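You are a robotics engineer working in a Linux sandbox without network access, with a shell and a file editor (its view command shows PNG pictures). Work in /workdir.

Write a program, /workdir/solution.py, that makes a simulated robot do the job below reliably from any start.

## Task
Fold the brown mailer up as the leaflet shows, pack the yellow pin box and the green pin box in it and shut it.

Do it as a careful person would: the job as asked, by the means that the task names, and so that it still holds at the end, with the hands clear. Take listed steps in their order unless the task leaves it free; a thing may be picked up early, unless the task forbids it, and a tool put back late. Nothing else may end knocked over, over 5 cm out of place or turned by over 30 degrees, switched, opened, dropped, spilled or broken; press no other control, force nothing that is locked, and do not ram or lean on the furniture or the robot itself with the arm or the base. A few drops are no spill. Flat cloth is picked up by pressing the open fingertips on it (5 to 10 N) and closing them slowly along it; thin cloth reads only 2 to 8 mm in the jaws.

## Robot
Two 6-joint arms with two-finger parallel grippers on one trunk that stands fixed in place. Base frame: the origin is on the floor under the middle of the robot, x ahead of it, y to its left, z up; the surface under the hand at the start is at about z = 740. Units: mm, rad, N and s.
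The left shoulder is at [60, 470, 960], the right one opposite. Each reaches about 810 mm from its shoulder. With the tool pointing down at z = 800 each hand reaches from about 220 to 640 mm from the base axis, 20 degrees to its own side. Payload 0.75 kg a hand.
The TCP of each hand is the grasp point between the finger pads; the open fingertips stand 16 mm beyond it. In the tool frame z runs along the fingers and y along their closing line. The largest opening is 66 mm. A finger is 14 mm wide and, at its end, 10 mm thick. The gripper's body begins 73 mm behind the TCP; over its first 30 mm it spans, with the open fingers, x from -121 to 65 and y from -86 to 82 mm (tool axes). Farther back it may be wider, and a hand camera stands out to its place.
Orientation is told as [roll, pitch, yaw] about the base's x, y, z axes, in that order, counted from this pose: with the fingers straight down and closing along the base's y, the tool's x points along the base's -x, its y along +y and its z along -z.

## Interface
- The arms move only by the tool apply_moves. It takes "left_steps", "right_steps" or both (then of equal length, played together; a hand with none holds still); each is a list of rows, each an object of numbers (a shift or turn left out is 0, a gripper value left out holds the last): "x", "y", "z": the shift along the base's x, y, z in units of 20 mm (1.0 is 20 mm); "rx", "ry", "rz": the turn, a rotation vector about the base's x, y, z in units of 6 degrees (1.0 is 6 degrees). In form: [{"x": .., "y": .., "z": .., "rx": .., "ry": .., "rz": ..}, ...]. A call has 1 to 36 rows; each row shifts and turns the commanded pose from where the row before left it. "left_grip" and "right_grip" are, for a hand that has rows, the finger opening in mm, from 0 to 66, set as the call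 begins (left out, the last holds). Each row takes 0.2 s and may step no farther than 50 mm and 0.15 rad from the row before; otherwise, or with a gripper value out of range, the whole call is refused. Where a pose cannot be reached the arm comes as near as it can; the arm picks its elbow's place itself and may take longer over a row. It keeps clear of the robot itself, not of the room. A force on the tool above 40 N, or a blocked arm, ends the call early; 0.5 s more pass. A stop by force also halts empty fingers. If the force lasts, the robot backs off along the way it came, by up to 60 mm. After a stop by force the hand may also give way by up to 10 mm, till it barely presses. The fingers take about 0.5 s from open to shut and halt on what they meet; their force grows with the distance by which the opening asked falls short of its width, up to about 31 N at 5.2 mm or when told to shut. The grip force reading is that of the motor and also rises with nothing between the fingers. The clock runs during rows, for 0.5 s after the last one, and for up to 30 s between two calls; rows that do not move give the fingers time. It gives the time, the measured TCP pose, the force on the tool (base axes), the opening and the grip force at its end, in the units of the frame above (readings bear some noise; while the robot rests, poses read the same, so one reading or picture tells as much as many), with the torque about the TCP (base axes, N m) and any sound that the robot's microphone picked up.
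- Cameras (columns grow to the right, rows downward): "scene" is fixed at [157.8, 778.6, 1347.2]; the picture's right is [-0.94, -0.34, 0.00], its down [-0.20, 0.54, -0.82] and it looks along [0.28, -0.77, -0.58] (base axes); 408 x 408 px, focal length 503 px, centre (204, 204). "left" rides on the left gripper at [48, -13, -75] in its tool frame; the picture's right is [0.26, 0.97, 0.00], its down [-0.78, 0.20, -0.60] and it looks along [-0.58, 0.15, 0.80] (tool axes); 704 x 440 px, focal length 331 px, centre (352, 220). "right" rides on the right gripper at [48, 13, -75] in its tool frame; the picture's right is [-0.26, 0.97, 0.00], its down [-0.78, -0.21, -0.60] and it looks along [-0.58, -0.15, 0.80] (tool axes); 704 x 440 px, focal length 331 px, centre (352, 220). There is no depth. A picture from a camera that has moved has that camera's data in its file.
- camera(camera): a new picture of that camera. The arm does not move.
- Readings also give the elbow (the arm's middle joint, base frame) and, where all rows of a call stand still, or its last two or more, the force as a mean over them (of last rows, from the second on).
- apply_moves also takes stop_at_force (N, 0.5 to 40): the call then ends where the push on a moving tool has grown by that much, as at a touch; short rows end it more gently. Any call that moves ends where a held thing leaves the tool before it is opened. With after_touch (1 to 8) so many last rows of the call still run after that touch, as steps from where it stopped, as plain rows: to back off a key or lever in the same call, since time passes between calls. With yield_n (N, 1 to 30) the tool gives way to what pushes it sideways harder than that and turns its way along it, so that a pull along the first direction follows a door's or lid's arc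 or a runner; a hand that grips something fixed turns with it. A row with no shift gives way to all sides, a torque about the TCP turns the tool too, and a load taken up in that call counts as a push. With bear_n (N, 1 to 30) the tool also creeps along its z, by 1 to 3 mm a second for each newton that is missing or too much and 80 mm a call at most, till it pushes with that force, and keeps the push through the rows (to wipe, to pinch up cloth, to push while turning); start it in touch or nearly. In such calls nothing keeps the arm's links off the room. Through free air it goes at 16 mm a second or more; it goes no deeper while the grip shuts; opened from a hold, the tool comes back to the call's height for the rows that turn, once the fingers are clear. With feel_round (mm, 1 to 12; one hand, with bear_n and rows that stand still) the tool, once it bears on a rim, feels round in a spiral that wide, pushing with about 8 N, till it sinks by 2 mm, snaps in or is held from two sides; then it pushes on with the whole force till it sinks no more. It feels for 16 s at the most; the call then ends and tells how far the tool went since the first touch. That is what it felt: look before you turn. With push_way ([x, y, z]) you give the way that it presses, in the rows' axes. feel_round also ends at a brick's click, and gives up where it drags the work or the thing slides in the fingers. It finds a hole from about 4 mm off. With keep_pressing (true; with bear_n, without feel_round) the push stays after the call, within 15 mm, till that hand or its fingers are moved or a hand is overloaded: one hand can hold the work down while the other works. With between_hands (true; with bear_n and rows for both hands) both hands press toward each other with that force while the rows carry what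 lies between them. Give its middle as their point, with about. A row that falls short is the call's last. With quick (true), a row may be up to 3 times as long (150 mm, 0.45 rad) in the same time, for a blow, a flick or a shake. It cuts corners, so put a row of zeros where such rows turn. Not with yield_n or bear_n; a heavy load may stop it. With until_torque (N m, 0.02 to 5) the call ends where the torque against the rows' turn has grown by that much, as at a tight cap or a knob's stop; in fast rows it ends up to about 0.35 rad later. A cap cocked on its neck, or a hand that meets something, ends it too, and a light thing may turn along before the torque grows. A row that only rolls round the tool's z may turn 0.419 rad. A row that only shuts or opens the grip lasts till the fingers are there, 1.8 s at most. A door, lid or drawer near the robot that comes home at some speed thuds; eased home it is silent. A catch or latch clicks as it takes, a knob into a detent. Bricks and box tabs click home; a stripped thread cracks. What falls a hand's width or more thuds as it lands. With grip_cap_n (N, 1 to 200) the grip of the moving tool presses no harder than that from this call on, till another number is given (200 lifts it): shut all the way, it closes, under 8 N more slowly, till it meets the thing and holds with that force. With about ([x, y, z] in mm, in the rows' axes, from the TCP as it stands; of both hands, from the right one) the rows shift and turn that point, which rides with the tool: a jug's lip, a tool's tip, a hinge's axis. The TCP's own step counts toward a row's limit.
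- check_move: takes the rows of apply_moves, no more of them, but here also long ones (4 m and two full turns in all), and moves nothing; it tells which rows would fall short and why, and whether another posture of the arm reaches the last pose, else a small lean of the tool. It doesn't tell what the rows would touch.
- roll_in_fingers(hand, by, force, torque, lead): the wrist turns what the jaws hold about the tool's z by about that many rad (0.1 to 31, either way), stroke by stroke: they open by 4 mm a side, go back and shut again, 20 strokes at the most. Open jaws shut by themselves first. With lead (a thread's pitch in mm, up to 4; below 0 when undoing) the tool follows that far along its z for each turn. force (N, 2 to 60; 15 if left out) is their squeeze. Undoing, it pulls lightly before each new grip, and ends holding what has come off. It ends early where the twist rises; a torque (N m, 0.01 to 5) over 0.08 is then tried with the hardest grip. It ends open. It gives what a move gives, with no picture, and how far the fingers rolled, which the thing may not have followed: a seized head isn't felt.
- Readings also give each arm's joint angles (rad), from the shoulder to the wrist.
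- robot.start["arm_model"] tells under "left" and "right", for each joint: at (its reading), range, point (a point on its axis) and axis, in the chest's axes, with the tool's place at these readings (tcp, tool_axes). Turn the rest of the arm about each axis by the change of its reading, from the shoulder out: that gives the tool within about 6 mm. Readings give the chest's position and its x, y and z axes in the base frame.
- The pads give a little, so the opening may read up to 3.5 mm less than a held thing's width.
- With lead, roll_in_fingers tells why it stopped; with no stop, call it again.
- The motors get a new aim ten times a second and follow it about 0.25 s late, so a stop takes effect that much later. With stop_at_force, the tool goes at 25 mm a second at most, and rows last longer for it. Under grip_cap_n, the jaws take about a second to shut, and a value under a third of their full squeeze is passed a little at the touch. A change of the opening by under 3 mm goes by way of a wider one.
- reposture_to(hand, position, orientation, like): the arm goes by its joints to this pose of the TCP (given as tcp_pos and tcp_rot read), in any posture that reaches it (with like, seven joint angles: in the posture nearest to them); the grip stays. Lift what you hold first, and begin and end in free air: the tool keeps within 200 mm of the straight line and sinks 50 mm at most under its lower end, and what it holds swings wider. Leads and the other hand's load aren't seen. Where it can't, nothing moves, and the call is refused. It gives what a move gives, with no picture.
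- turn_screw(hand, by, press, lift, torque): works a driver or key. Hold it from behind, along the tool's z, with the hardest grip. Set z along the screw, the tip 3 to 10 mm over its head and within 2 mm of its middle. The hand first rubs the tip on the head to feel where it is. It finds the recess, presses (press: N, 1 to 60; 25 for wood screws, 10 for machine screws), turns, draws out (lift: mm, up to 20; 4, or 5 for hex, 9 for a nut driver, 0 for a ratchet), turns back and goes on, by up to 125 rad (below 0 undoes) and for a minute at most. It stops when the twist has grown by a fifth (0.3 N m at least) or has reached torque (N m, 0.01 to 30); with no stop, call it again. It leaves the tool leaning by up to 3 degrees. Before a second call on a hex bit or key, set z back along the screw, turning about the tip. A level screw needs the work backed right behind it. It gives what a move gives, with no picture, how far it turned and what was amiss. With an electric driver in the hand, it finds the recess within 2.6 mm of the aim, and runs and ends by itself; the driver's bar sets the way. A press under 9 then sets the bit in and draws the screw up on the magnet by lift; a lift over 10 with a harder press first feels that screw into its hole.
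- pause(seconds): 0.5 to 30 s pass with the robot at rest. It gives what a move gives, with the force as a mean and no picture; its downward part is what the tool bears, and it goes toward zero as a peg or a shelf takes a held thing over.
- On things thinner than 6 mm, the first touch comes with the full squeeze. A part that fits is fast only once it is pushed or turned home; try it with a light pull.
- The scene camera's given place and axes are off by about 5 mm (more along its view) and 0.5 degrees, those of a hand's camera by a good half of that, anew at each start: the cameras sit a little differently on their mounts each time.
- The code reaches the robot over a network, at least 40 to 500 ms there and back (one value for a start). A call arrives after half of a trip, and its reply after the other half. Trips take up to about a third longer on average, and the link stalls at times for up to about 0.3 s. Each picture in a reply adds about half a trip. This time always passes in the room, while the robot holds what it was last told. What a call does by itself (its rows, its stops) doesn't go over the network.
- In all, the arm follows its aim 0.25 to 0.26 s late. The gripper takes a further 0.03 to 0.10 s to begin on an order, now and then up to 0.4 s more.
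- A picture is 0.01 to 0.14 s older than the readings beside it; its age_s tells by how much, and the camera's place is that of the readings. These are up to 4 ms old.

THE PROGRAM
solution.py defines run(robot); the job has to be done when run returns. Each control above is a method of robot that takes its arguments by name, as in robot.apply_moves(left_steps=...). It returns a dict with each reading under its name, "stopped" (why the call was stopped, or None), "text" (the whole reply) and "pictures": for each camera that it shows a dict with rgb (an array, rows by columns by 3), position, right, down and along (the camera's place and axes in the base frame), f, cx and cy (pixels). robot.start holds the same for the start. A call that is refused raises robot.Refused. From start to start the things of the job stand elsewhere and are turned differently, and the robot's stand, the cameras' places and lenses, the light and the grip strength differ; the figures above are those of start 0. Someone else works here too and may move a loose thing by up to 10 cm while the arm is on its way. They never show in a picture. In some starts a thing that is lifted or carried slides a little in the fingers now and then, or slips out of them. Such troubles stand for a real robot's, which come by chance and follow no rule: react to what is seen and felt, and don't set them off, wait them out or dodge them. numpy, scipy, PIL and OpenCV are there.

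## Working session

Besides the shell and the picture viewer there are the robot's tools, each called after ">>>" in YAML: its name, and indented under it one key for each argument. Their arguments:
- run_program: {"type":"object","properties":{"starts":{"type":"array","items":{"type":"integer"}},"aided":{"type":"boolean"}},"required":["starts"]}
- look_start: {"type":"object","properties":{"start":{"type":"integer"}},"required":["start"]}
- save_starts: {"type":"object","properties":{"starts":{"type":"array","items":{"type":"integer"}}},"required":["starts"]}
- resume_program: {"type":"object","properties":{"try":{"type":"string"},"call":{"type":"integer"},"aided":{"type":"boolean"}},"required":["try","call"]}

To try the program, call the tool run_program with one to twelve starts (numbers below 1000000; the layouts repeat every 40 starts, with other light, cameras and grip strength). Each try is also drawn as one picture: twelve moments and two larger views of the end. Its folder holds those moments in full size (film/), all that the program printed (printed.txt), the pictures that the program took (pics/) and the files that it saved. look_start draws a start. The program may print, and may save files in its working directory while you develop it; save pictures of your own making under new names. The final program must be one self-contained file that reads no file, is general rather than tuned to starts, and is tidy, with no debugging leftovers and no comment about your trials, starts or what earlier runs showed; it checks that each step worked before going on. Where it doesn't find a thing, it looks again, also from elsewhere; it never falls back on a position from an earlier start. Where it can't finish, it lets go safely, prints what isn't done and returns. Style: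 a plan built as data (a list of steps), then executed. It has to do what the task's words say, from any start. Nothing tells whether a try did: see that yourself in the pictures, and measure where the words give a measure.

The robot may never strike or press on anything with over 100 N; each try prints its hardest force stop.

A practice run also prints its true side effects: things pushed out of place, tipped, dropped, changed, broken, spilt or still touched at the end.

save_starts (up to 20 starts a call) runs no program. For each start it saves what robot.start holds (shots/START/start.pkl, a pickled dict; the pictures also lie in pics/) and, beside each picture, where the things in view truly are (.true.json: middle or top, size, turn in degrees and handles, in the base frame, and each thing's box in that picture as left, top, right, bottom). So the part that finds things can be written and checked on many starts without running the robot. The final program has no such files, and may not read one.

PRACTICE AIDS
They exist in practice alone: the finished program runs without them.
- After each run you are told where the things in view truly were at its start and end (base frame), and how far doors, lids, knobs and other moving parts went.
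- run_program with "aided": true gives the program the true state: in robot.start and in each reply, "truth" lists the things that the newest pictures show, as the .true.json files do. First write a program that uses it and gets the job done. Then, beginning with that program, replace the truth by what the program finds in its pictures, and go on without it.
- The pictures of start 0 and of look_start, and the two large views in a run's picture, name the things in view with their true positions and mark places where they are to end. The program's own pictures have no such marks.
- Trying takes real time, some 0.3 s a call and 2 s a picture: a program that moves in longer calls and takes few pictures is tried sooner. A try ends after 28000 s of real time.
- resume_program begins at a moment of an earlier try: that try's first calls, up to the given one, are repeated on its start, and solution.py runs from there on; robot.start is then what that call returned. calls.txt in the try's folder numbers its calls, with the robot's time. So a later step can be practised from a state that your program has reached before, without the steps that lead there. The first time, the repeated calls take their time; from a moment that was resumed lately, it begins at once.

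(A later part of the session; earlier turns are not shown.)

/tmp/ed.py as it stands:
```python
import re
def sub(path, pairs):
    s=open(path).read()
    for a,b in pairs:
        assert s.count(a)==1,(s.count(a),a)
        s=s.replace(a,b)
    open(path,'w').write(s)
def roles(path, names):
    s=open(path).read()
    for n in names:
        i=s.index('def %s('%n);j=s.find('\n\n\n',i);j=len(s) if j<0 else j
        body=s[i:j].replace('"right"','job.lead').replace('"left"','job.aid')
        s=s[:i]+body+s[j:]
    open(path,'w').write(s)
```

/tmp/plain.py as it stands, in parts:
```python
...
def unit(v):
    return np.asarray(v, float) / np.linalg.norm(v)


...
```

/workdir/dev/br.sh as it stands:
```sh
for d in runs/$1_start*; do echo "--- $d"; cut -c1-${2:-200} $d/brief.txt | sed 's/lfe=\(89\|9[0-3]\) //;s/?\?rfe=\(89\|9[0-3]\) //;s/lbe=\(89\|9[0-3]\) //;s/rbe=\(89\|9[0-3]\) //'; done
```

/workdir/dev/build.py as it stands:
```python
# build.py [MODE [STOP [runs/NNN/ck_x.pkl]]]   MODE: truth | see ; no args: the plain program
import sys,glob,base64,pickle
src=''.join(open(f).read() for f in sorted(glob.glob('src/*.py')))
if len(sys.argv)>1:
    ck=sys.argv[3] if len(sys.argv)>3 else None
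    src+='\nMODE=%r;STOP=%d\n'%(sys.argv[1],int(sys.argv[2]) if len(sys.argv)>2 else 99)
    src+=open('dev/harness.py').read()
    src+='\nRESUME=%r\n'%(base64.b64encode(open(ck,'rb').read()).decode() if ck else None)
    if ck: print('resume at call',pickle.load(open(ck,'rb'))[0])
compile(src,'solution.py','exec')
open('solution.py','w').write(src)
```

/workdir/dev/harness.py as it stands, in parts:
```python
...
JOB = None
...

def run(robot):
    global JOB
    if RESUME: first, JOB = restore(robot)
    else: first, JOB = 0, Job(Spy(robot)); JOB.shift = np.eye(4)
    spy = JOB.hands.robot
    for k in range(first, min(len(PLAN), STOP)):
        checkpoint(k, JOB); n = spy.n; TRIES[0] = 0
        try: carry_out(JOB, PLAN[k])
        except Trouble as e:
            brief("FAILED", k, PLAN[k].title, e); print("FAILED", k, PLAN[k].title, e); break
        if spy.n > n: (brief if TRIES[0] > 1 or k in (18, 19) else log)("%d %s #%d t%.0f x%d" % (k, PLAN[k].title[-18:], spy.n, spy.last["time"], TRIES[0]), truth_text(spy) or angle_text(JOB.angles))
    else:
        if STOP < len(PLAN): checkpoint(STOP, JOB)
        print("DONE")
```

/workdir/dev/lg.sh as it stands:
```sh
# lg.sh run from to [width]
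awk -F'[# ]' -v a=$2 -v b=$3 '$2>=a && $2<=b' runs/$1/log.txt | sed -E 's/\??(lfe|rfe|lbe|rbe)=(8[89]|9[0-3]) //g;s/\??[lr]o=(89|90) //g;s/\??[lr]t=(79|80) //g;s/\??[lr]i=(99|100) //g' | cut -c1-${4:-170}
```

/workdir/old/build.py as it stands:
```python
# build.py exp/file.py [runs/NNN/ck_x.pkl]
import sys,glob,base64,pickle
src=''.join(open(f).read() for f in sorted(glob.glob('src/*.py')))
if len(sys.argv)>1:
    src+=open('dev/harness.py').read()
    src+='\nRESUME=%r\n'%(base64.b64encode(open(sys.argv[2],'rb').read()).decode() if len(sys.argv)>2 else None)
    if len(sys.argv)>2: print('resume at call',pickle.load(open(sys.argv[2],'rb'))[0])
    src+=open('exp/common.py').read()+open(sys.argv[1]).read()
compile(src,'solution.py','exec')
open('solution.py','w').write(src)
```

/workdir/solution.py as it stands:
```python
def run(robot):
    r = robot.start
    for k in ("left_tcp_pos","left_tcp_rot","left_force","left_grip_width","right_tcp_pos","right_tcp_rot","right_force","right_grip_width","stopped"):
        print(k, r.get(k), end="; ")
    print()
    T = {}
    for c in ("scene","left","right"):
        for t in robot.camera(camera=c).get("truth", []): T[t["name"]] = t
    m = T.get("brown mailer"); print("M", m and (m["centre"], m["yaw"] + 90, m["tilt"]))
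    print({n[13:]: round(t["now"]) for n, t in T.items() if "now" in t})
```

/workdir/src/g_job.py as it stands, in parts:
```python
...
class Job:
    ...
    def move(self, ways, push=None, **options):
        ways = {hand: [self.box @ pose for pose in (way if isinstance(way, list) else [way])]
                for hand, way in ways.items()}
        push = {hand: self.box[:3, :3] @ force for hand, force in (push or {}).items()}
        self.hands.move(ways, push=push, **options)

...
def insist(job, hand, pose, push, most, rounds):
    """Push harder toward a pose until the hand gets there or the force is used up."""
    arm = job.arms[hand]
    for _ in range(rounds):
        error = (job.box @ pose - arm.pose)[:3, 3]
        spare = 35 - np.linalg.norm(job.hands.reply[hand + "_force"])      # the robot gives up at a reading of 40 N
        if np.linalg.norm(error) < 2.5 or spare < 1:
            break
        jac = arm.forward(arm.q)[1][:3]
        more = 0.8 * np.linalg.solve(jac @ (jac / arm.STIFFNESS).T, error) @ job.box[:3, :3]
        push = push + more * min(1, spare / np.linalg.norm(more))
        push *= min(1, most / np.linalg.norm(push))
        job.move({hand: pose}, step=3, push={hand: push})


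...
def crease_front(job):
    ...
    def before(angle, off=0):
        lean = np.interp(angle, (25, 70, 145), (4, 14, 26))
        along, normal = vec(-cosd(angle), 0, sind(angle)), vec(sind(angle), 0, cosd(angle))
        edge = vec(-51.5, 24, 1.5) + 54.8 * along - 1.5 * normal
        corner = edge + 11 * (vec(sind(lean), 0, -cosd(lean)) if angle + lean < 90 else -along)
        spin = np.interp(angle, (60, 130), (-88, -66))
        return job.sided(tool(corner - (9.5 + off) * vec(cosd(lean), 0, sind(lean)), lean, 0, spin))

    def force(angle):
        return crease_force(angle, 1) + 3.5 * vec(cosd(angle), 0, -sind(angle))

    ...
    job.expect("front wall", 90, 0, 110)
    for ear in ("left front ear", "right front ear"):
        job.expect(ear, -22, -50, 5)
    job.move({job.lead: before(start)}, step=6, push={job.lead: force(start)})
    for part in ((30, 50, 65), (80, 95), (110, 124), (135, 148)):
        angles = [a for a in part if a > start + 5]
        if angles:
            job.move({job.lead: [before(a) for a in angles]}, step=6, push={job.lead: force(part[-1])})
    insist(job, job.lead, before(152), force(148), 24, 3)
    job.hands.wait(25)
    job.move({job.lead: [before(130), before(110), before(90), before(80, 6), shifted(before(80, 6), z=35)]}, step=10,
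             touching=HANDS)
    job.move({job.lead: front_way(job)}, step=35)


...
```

```bash
cd /workdir && python - <<'E'
import sys; sys.path.insert(0,'/tmp')
from ed import sub
sub('src/g_job.py',[('push = push + more * min(1, spare / np.linalg.norm(more))','push = push + more * min(1, 0.5 * spare / np.linalg.norm(more))'),
('insist(job, job.lead, before(152), force(148), 24, 3)','insist(job, job.lead, before(152), force(148), 24, 4)')])
sub('dev/harness.py',[('''def run(robot):
    global JOB''','''if "jam" in MODE:
    _insist = insist; JAMMED = []
    def insist(job, hand, pose, push, most, rounds):
        if not JAMMED:
            JAMMED.append(1)
            for f in (20, 30, 40, 48): job.move({hand: pose}, step=3, push={hand: f * unit(push)})
        _insist(job, hand, pose, push, most, rounds)

def run(robot):
    global JOB''')])
E
python dev/build.py see_jam 7
```

```text
(no output)
```

>>> run_program:
  starts: [203,214,200]
  aided: true

```text
start 203: the program ran to its end; ended at 318 s after 162 calls; force stops 0; side effects: none; picture: runs/080_start203/film.png
truly, at the start (base frame, mm): brown mailer middle [325.0, 134.0, 741.0], turned -120.0 degrees; yellow pin box middle [266.0, 378.0, 748.0], turned 89.0 degrees; brown mailer inside top [329.0, 132.0, 743.0], turned -120.0 degrees; green pin box middle [414.0, -302.0, 748.0], turned -163.0 degrees; brown mailer left front ear middle [313.0, 270.0, 741.0], turned to -0.0 degrees (shut 90.0, open 0.0); brown mailer left wall top middle [400.0, 266.0, 741.0], turned to -0.0 degrees (shut 90.0, open 0.0); brown mailer left inner wall middle [415.0, 292.0, 741.0], turned to -0.0 degrees (shut 90.0, open 0.0); brown mailer left outer wall middle [385.0, 240.0, 741.0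], turned to -0.0 degrees (shut 90.0, open 0.0); brown mailer right back ear middle [337.0, -2.0, 741.0], turned to 0.0 degrees (shut 90.0, open 0.0); brown mailer right lid wing middle [411.0, -32.0, 741.0], turned to 0.0 degrees (shut 90.0, open 0.0); brown mailer left back ear middle [448.0, 194.0, 741.0], turned to 0.0 degrees (shut 90.0, open 0.0); brown mailer right inner wall middle [235.0, -24.0, 741.0], turned to -0.0 degrees (shut 90.0, open 0.0); brown mailer right wall top middle [250.0, 2.0, 741.0], turned to -0.0 degrees (shut 90.0, open 0.0); brown mailer front wall middle [257.0, 173.0, 741.0], turned to 0.0 degrees (shut 90.0, open 0.0); brown mailer right outer wall middle [265.0, 29.0, 741.0], turned to -0.0 degrees (shut 90.0, open 0.0); brown mailer lid middle [461.0, 57.0, 741.0], turned to -0.0 degrees (shut 90.0, open 0.0)
truly, at the end (base frame, mm): brown mailer middle [407.0, -18.0, 741.0], turned -91.0 degrees; yellow pin box middle [313.0, 347.0, 748.0], turned -1.0 degrees; brown mailer inside top [411.0, -18.0, 743.0], turned -91.0 degrees; green pin box middle [308.0, -280.0, 748.0], turned 180.0 degrees; brown mailer right lid wing middle [458.0, -121.0, 847.0], turned to -0.5 degrees (shut 90.0, open 0.0); brown mailer left lid wing middle [467.0, 82.0, 847.0], turned to -14.6 degrees (shut 90.0, open 0.0); brown mailer right inner wall middle [403.0, -200.0, 742.0], turned to 0.1 degrees (shut 90.0, open 0.0); brown mailer left inner wall middle [410.0, 164.0, 742.0], turned to -0.0 degrees (shut 90.0, open 0.0); brown mailer left wall top middle [410.0, 134.0, 742.0], turned to 0.6 degrees (shut 90.0, open 0.0); brown mailer right wall top middle [404.0, -170.0, 742.0], turned to -0.1 degrees (shut 90.0, open 0.0); brown mailer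 left front ear middle [344.0, 92.0, 767.0], turned to -33.2 degrees (shut 90.0, open 0.0); brown mailer right front ear middle [340.0, -125.0, 767.0], turned to -33.3 degrees (shut 90.0, open 0.0); brown mailer left outer wall middle [409.0, 103.0, 742.0], turned to 0.2 degrees (shut 90.0, open 0.0); brown mailer right outer wall middle [404.0, -139.0, 742.0], turned to 0.4 degrees (shut 90.0, open 0.0); brown mailer right back ear middle [463.0, -130.0, 767.0], turned to -17.8 degrees (shut 90.0, open 0.0); brown mailer left back ear middle [438.0, 71.0, 768.0], turned to 90.6 degrees (shut 90.0, open 0.0)
truly, parts that move: brown mailer left front ear turns from 90 (shut) to 0 (open) degrees: -0 at the start, -66.2 to 1.4 on the way, -33.2 at the end; brown mailer left wall top turns from 90 (shut) to 0 (open) degrees: -0 at the start, -0 to 0.7 on the way, 0.6 at the end; brown mailer left inner wall turns from 90 (shut) to 0 (open) degrees: -0 at the start, -0 to -0 on the way, -0 at the end; brown mailer left outer wall turns from 90 (shut) to 0 (open) degrees: -0 at the start, -0.1 to 1.6 on the way, 0.2 at the end; brown mailer right back ear turns from 90 (shut) to 0 (open) degrees: 0 at the start, -37 to 0 on the way, -17.8 at the end; brown mailer right lid wing turns from 90 (shut) to 0 (open) degrees: 0 at the start, -32.4 to 43.5 on the way, -0.5 at the end; brown mailer left back ear turns from 90 (shut) to 0 (open) degrees: 0 at the start, -38.8 to 172 on the way, 90.6 at the end; brown mailer right inner wall turns from 90 (shut) to 0 (open) degrees: -0 at the start, -0 to 0.1 on the way, 0.1 at the end
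DONE

start 214: the program ran to its end; ended at 343 s after 176 calls; force stops 0; side effects: none; picture: runs/080_start214/film.png
truly, at the start (base frame, mm): brown mailer middle [411.0, 76.0, 741.0], turned -39.0 degrees; yellow pin box middle [302.0, 333.0, 748.0], turned -161.0 degrees; brown mailer inside top [413.0, 79.0, 743.0], turned -39.0 degrees; green pin box middle [596.0, -169.0, 748.0], turned -3.0 degrees; brown mailer left back ear middle [373.0, 207.0, 741.0], turned to 0.0 degrees (shut 90.0, open 0.0); brown mailer left outer wall middle [317.0, 152.0, 741.0], turned to -0.0 degrees (shut 90.0, open 0.0); brown mailer left wall top middle [293.0, 172.0, 741.0], turned to -0.0 degrees (shut 90.0, open 0.0); brown mailer left lid wing middle [431.0, 262.0, 741.0], turned to 0.0 degrees (shut 90.0, open 0.0); brown mailer left inner wall middle [270.0, 191.0, 741.0], turned to -0.0 degrees (shut 90.0, open 0.0); brown mailer back wall middle [461.0, 137.0, 741.0], turned to -0.0 degrees (shut 90.0, open 0.0); brown mailer lid middle [510.0, 197.0, 741.0], turned to -0.0 degrees (shut 90.0, open 0.0); brown mailer left front ear middle [275.0, 87.0, 741.0], turned to -0.0 degrees (shut 90.0, open 0.0); brown mailer front wall middle [361.0, 15.0, 741.0], turned to 0.0 degrees (shut 90.0, open 0.0); brown mailer tuck flap middle [556.0, 254.0, 741.0], turned to -0.0 degrees (shut 90.0, open 0.0); brown mailer right back ear middle [547.0, 65.0, 741.0], turned to 0.0 degrees (shut 90.0, open 0.0); brown mailer right lid wing middle [589.0, 133.0, 741.0], turned to 0.0 degrees (shut 90.0, open 0.0)
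truly, at the end (base frame, mm): brown mailer middle [415.0, 49.0, 741.0], turned -92.0 degrees; yellow pin box middle [315.0, 368.0, 748.0], turned 180.0 degrees; brown mailer inside top [419.0, 49.0, 743.0], turned -92.0 degrees; green pin box middle [596.0, -169.0, 748.0], turned -3.0 degrees; brown mailer right lid wing middle [475.0, -54.0, 846.0], turned to 0.8 degrees (shut 90.0, open 0.0); brown mailer right inner wall middle [410.0, -132.0, 742.0], turned to 0.1 degrees (shut 90.0, open 0.0); brown mailer left inner wall middle [421.0, 231.0, 742.0], turned to -0.0 degrees (shut 90.0, open 0.0); brown mailer left lid wing middle [483.0, 149.0, 846.0], turned to -6.9 degrees (shut 90.0, open 0.0); brown mailer left wall top middle [420.0, 201.0, 742.0], turned to 0.0 degrees (shut 90.0, open 0.0); brown mailer right wall top middle [411.0, -102.0, 742.0], turned to -0.1 degrees (shut 90.0, open 0.0); brown mailer left front ear middle [355.0, 161.0, 767.0], turned to -27.6 degrees (shut 90.0, open 0.0); brown mailer right front ear middle [349.0, -58.0, 767.0], turned to -27.4 degrees (shut 90.0, open 0.0); brown mailer right back ear middle [467.0, -64.0, 767.0], turned to -0.7 degrees (shut 90.0, open 0.0); brown mailer left outer wall middle [419.0, 170.0, 742.0], turned to 0.0 degrees (shut 90.0, open 0.0); brown mailer right outer wall middle [411.0, -72.0, 742.0], turned to 0.3 degrees (shut 90.0, open 0.0); brown mailer left back ear middle [450.0, 138.0, 770.0], turned to 91.0 degrees (shut 90.0, open 0.0)
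truly, parts that move: brown mailer left back ear turns from 90 (shut) to 0 (open) degrees: 0 at the start, -13.1 to 172 on the way, 91 at the end; brown mailer left outer wall turns from 90 (shut) to 0 (open) degrees: -0 at the start, -0.1 to 0.8 on the way, 0 at the end; brown mailer left wall top turns from 90 (shut) to 0 (open) degrees: -0 at the start, -0 to 0.7 on the way, 0 at the end; brown mailer left lid wing turns from 90 (shut) to 0 (open) degrees: 0 at the start, -41 to 42.5 on the way, -6.9 at the end; brown mailer left inner wall turns from 90 (shut) to 0 (open) degrees: -0 at the start, -0 to -0 on the way, -0 at the end; brown mailer back wall turns from 90 (shut) to 0 (open) degrees: -0 at the start, -0.1 to 141 on the way, 83.2 at the end; brown mailer lid turns from 90 (shut) to 0 (open) degrees: -0 at the start, -7 to 7.3 on the way, 1.4 at the end; brown mailer left front ear turns from 90 (shut) to 0 (open) degrees: -0 at the start, -55.5 to 0.8 on the way, -27.6 at the end
DONE

start 200: the program ran to its end; ended at 287 s after 155 calls; force stops 1, the hardest at 40 N; side effects: none; picture: runs/080_start200/film.png
truly, at the start (base frame, mm): brown mailer middle [300.0, 71.0, 741.0], turned -81.0 degrees; yellow pin box middle [385.0, 315.0, 748.0], turned -108.0 degrees; brown mailer inside top [304.0, 71.0, 743.0], turned -81.0 degrees; green pin box middle [259.0, -239.0, 748.0], turned -54.0 degrees; brown mailer right outer wall middle [318.0, -49.0, 741.0], turned to -0.0 degrees (shut 90.0, open 0.0); brown mailer right wall top middle [322.0, -79.0, 741.0], turned to -0.0 degrees (shut 90.0, open 0.0); brown mailer right back ear middle [393.0, -29.0, 741.0], turned to 0.0 degrees (shut 90.0, open 0.0); brown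 mailer right inner wall middle [327.0, -109.0, 741.0], turned to -0.0 degrees (shut 90.0, open 0.0); brown mailer right front ear middle [240.0, -52.0, 741.0], turned to -0.0 degrees (shut 90.0, open 0.0); brown mailer right lid wing middle [470.0, -7.0, 741.0], turned to 0.0 degrees (shut 90.0, open 0.0); brown mailer left lid wing middle [440.0, 195.0, 741.0], turned to 0.0 degrees (shut 90.0, open 0.0); brown mailer back wall middle [378.0, 83.0, 741.0], turned to -0.0 degrees (shut 90.0, open 0.0); brown mailer left back ear middle [360.0, 193.0, 741.0], turned to 0.0 degrees (shut 90.0, open 0.0); brown mailer front wall middle [222.0, 59.0, 741.0], turned to 0.0 degrees (shut 90.0, open 0.0); brown mailer left inner wall middle [273.0, 251.0, 741.0], turned to -0.0 degrees (shut 90.0, open 0.0); brown mailer lid middle [454.0, 94.0, 741.0], turned to -0.0 degrees (shut 90.0, open 0.0)
truly, at the end (base frame, mm): brown mailer middle [412.0, -21.0, 742.0], turned -89.0 degrees; yellow pin box middle [385.0, 315.0, 748.0], turned -108.0 degrees; brown mailer inside top [416.0, -20.0, 743.0], turned -89.0 degrees; green pin box middle [318.0, -279.0, 748.0], turned 0.0 degrees; brown mailer left lid wing middle [467.0, 82.0, 847.0], turned to -9.9 degrees (shut 90.0, open 0.0); brown mailer right lid wing middle [468.0, -121.0, 847.0], turned to -0.2 degrees (shut 90.0, open 0.0); brown mailer left inner wall middle [409.0, 161.0, 742.0], turned to 0.0 degrees (shut 90.0, open 0.0); brown mailer right inner wall middle [416.0, -202.0, 742.0], turned to -0.1 degrees (shut 90.0, open 0.0); brown mailer left wall top middle [409.0, 131.0, 742.0], turned to 0.5 degrees (shut 90.0, open 0.0); brown mailer right wall top middle [416.0, -172.0, 742.0], turned to 0.6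 degrees (shut 90.0, open 0.0); brown mailer right front ear middle [351.0, -133.0, 766.0], turned to -19.1 degrees (shut 90.0, open 0.0); brown mailer left front ear middle [346.0, 89.0, 766.0], turned to -19.6 degrees (shut 90.0, open 0.0); brown mailer left outer wall middle [410.0, 100.0, 741.0], turned to -0.0 degrees (shut 90.0, open 0.0); brown mailer right outer wall middle [415.0, -141.0, 742.0], turned to 0.3 degrees (shut 90.0, open 0.0); brown mailer left back ear middle [441.0, 70.0, 768.0], turned to 90.6 degrees (shut 90.0, open 0.0); brown mailer right back ear middle [474.0, -130.0, 767.0], turned to -18.7 degrees (shut 90.0, open 0.0)
truly, parts that move: brown mailer right outer wall turns from 90 (shut) to 0 (open) degrees: -0 at the start, -0.1 to 0.3 on the way, 0.3 at the end; brown mailer right wall top turns from 90 (shut) to 0 (open) degrees: -0 at the start, -0 to 0.7 on the way, 0.6 at the end; brown mailer right back ear turns from 90 (shut) to 0 (open) degrees: 0 at the start, -36.6 to 0 on the way, -18.7 at the end; brown mailer right inner wall turns from 90 (shut) to 0 (open) degrees: -0 at the start, -0.1 to -0 on the way, -0.1 at the end; brown mailer right front ear turns from 90 (shut) to 0 (open) degrees: -0 at the start, -35 to 0.1 on the way, -19.1 at the end; brown mailer right lid wing turns from 90 (shut) to 0 (open) degrees: 0 at the start, -31.2 to 62.1 on the way, -0.2 at the end; brown mailer left lid wing turns from 90 (shut) to 0 (open) degrees: 0 at the start, -24.4 to 0.2 on the way, -9.9 at the end; brown mailer back wall turns from 90 (shut) to 0 (open) degrees: -0 at the start, -0 to 149.8 on the way, 88.3 at the end
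DONE
```

```bash
cd /workdir && bash dev/br.sh 080 230; n=$(grep -m1 STOP runs/080_start203/brief.txt | sed 's/#\([0-9]*\).*/\1/'); bash dev/lg.sh 080_start203 $((n-2)) $((n+20)) 170
```

```text
--- runs/080_start200
#122 STOP stopped in row 1 (right hand): the force on the tool passed its limit 
#122 TROUBLE a move was stopped: stopped in row 1 (right hand): the force on the tool passed its limit  ['fold_front_wall:1374', 'crease_front:1355', 'insist:2043'] F=147 B=82 lfe=-36 rfe=-35 lbe=-21 rbe=-19 lw=-10 ?rw=3 M=(424,-1
--- runs/080_start203
--- runs/080_start214
edge 44 236
edge 44 236
#91 fit err (0.6,-6.0) 0.0 q0.81 F:5/-2
#1 survey:1778 L(-39,183,147) e(0,1,-3) F(-15,-2,-0) w66 R(91,-160,151) e(-1,-2,1) F(2,5,6) w66 |  M=(325,134,741)/-30/0
#4 survey:1778 L(-59,168,128) e(0,-1,-2) F(3,0,5) w66 R(76,-165,131) e(-1,2,1) F(1,19,-3) w66 |  M=(325,134,741)/-30/0
#7 survey:1778 L(-32,186,139) e(0,0,-1) F(-16,0,-1) w66 R(117,-152,140) e(1,1,-0) F(-1,-23,-3) w66 |  M=(325,134,741)/-30/0
#10 survey:1778 L(-102,143,108) e(0,0,-2) F(13,2,-4) w66 R(55,-171,110) e(0,1,0) F(-1,19,-3) w66 |  M=(325,134,741)/-30/0
#12 green pin err (2,0) -1
#12 yellow pin err (-2,1) 1
#13 pick:1644 L(-173,182,74) e(0,-1,-1) F(4,0,8) w66 |  M=(325,134,741)/-30/0
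#14 yellow pin err (-4,-4) 1
#15 pick:1650 L(-172,179,26) e(1,0,0) F(4,2,7) w66 |  M=(325,134,741)/-30/0
#16 pick:1651 L(-171,179,9) e(1,1,4) F(-2,2,32) w64 |  M=(325,134,741)/-30/0
#17 ease:361 L(-172,178,9) e(-1,-1,-1) F(8,-1,-10) w65 |  M=(325,134,741)/-30/0
#18 pick:1654 L(-173,179,9) e(-1,0,-1) F(12,0,-3) w48 |  M=(325,134,741)/-30/0
#19 park:1689 L(-119,178,26) e(0,0,-2) F(2,0,0) w48 |  M=(325,134,741)/-30/0
#20 park:1691 L(-119,178,9) e(0,0,3) F(1,-2,20) w48 |  M=(325,134,741)/-30/0
```

```bash
cd /workdir && bash dev/lg.sh 080_start200 122 137 150 | sed -E 's/\??(lfe|rfe|lbe|rbe|lw|rw)=-?[0-9]+ //g'; python dev/build.py see
```

```text
#122 insist:2043 R(-23,24,21) e(0,0,0) F(-1,-1,3) w1 | F=147 B=82 M=(424,-16,741)/4/0
#123 get_clear:1827 L(16,89,10) e(3,2,1) F(1,2,2) w28 R(-24,25,20) e(-1,0,-0) F(2,6,2) w25 | F=141 B=81 M
#124 get_clear:1834 L(16,131,42) e(0,-1,-1) F(10,-6,-12) w28 | F=141 B=81 M=(440,-8,741)/17/0
#125 get_clear:1834 L(15,191,119) e(-1,1,-1) F(11,-6,-8) w28 | F=141 B=81 M=(440,-8,741)/17/0
#126 get_clear:1834 R(-49,23,67) e(-1,-2,-3) F(10,20,-6) w25 | F=80 B=81 M=(455,-3,741)/13/0
#127 get_clear:1834 R(-48,-190,119) e(-1,0,-1) F(8,13,-4) w25 | ?F=80 ?B=81 M=(455,-3,741)/13/0
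#128 swing:348 R(-62,-225,99) e(1,1,0) F(-9,-5,2) w25 | ?F=80 ?B=81 M=(455,-3,741)/13/0
#129 swing:348 R(-23,-215,140) e(0,0,-0) F(-14,-2,1) w25 | ?F=80 ?B=81 M=(455,-3,741)/13/0
#130 observe:1002 L(-17,216,139) e(0,1,-1) F(14,-4,-5) w66 R(-23,-215,140) e(0,-1,-0) F(15,5,-4) w65 | ?F=80 ?B=81 lw
#132 fit err (0.8,-0.3) -0.4 q0.95 
#133 slide:1080 L(-17,139,15) e(-1,0,0) F(-7,8,6) w0 R(-14,-139,15) e(0,0,-0) F(-15,-4,6) w0 | ?F=80 ?B=81 rw=3
#134 slide:1081 L(-16,140,8) e(0,0,0) F(-5,9,14) w0 R(-16,-140,6) e(-2,-1,-1) F(-14,-4,15) w0 | ?F=80 ?B=81 rw=
#135 slide:1083 L(-30,131,7) e(0,-1,0) F(12,-4,3) w0 R(-91,-142,7) e(1,-2,-0) F(17,1,4) w0 | ?F=80 ?B=81 M
#136 slide:1085 L(-14,139,58) e(1,0,1) F(2,-4,-10) w0 R(-15,-140,57) e(0,0,0) F(3,2,-9) w0 | ?F=80 ?B=81 M
#137 observe:1002 L(-19,214,138) e(1,-1,-2) F(11,-6,-6) w66 R(-19,-214,140) e(1,1,-0) F(13,5,-5) w66 | ?F=80 ?B=81 lw=
```

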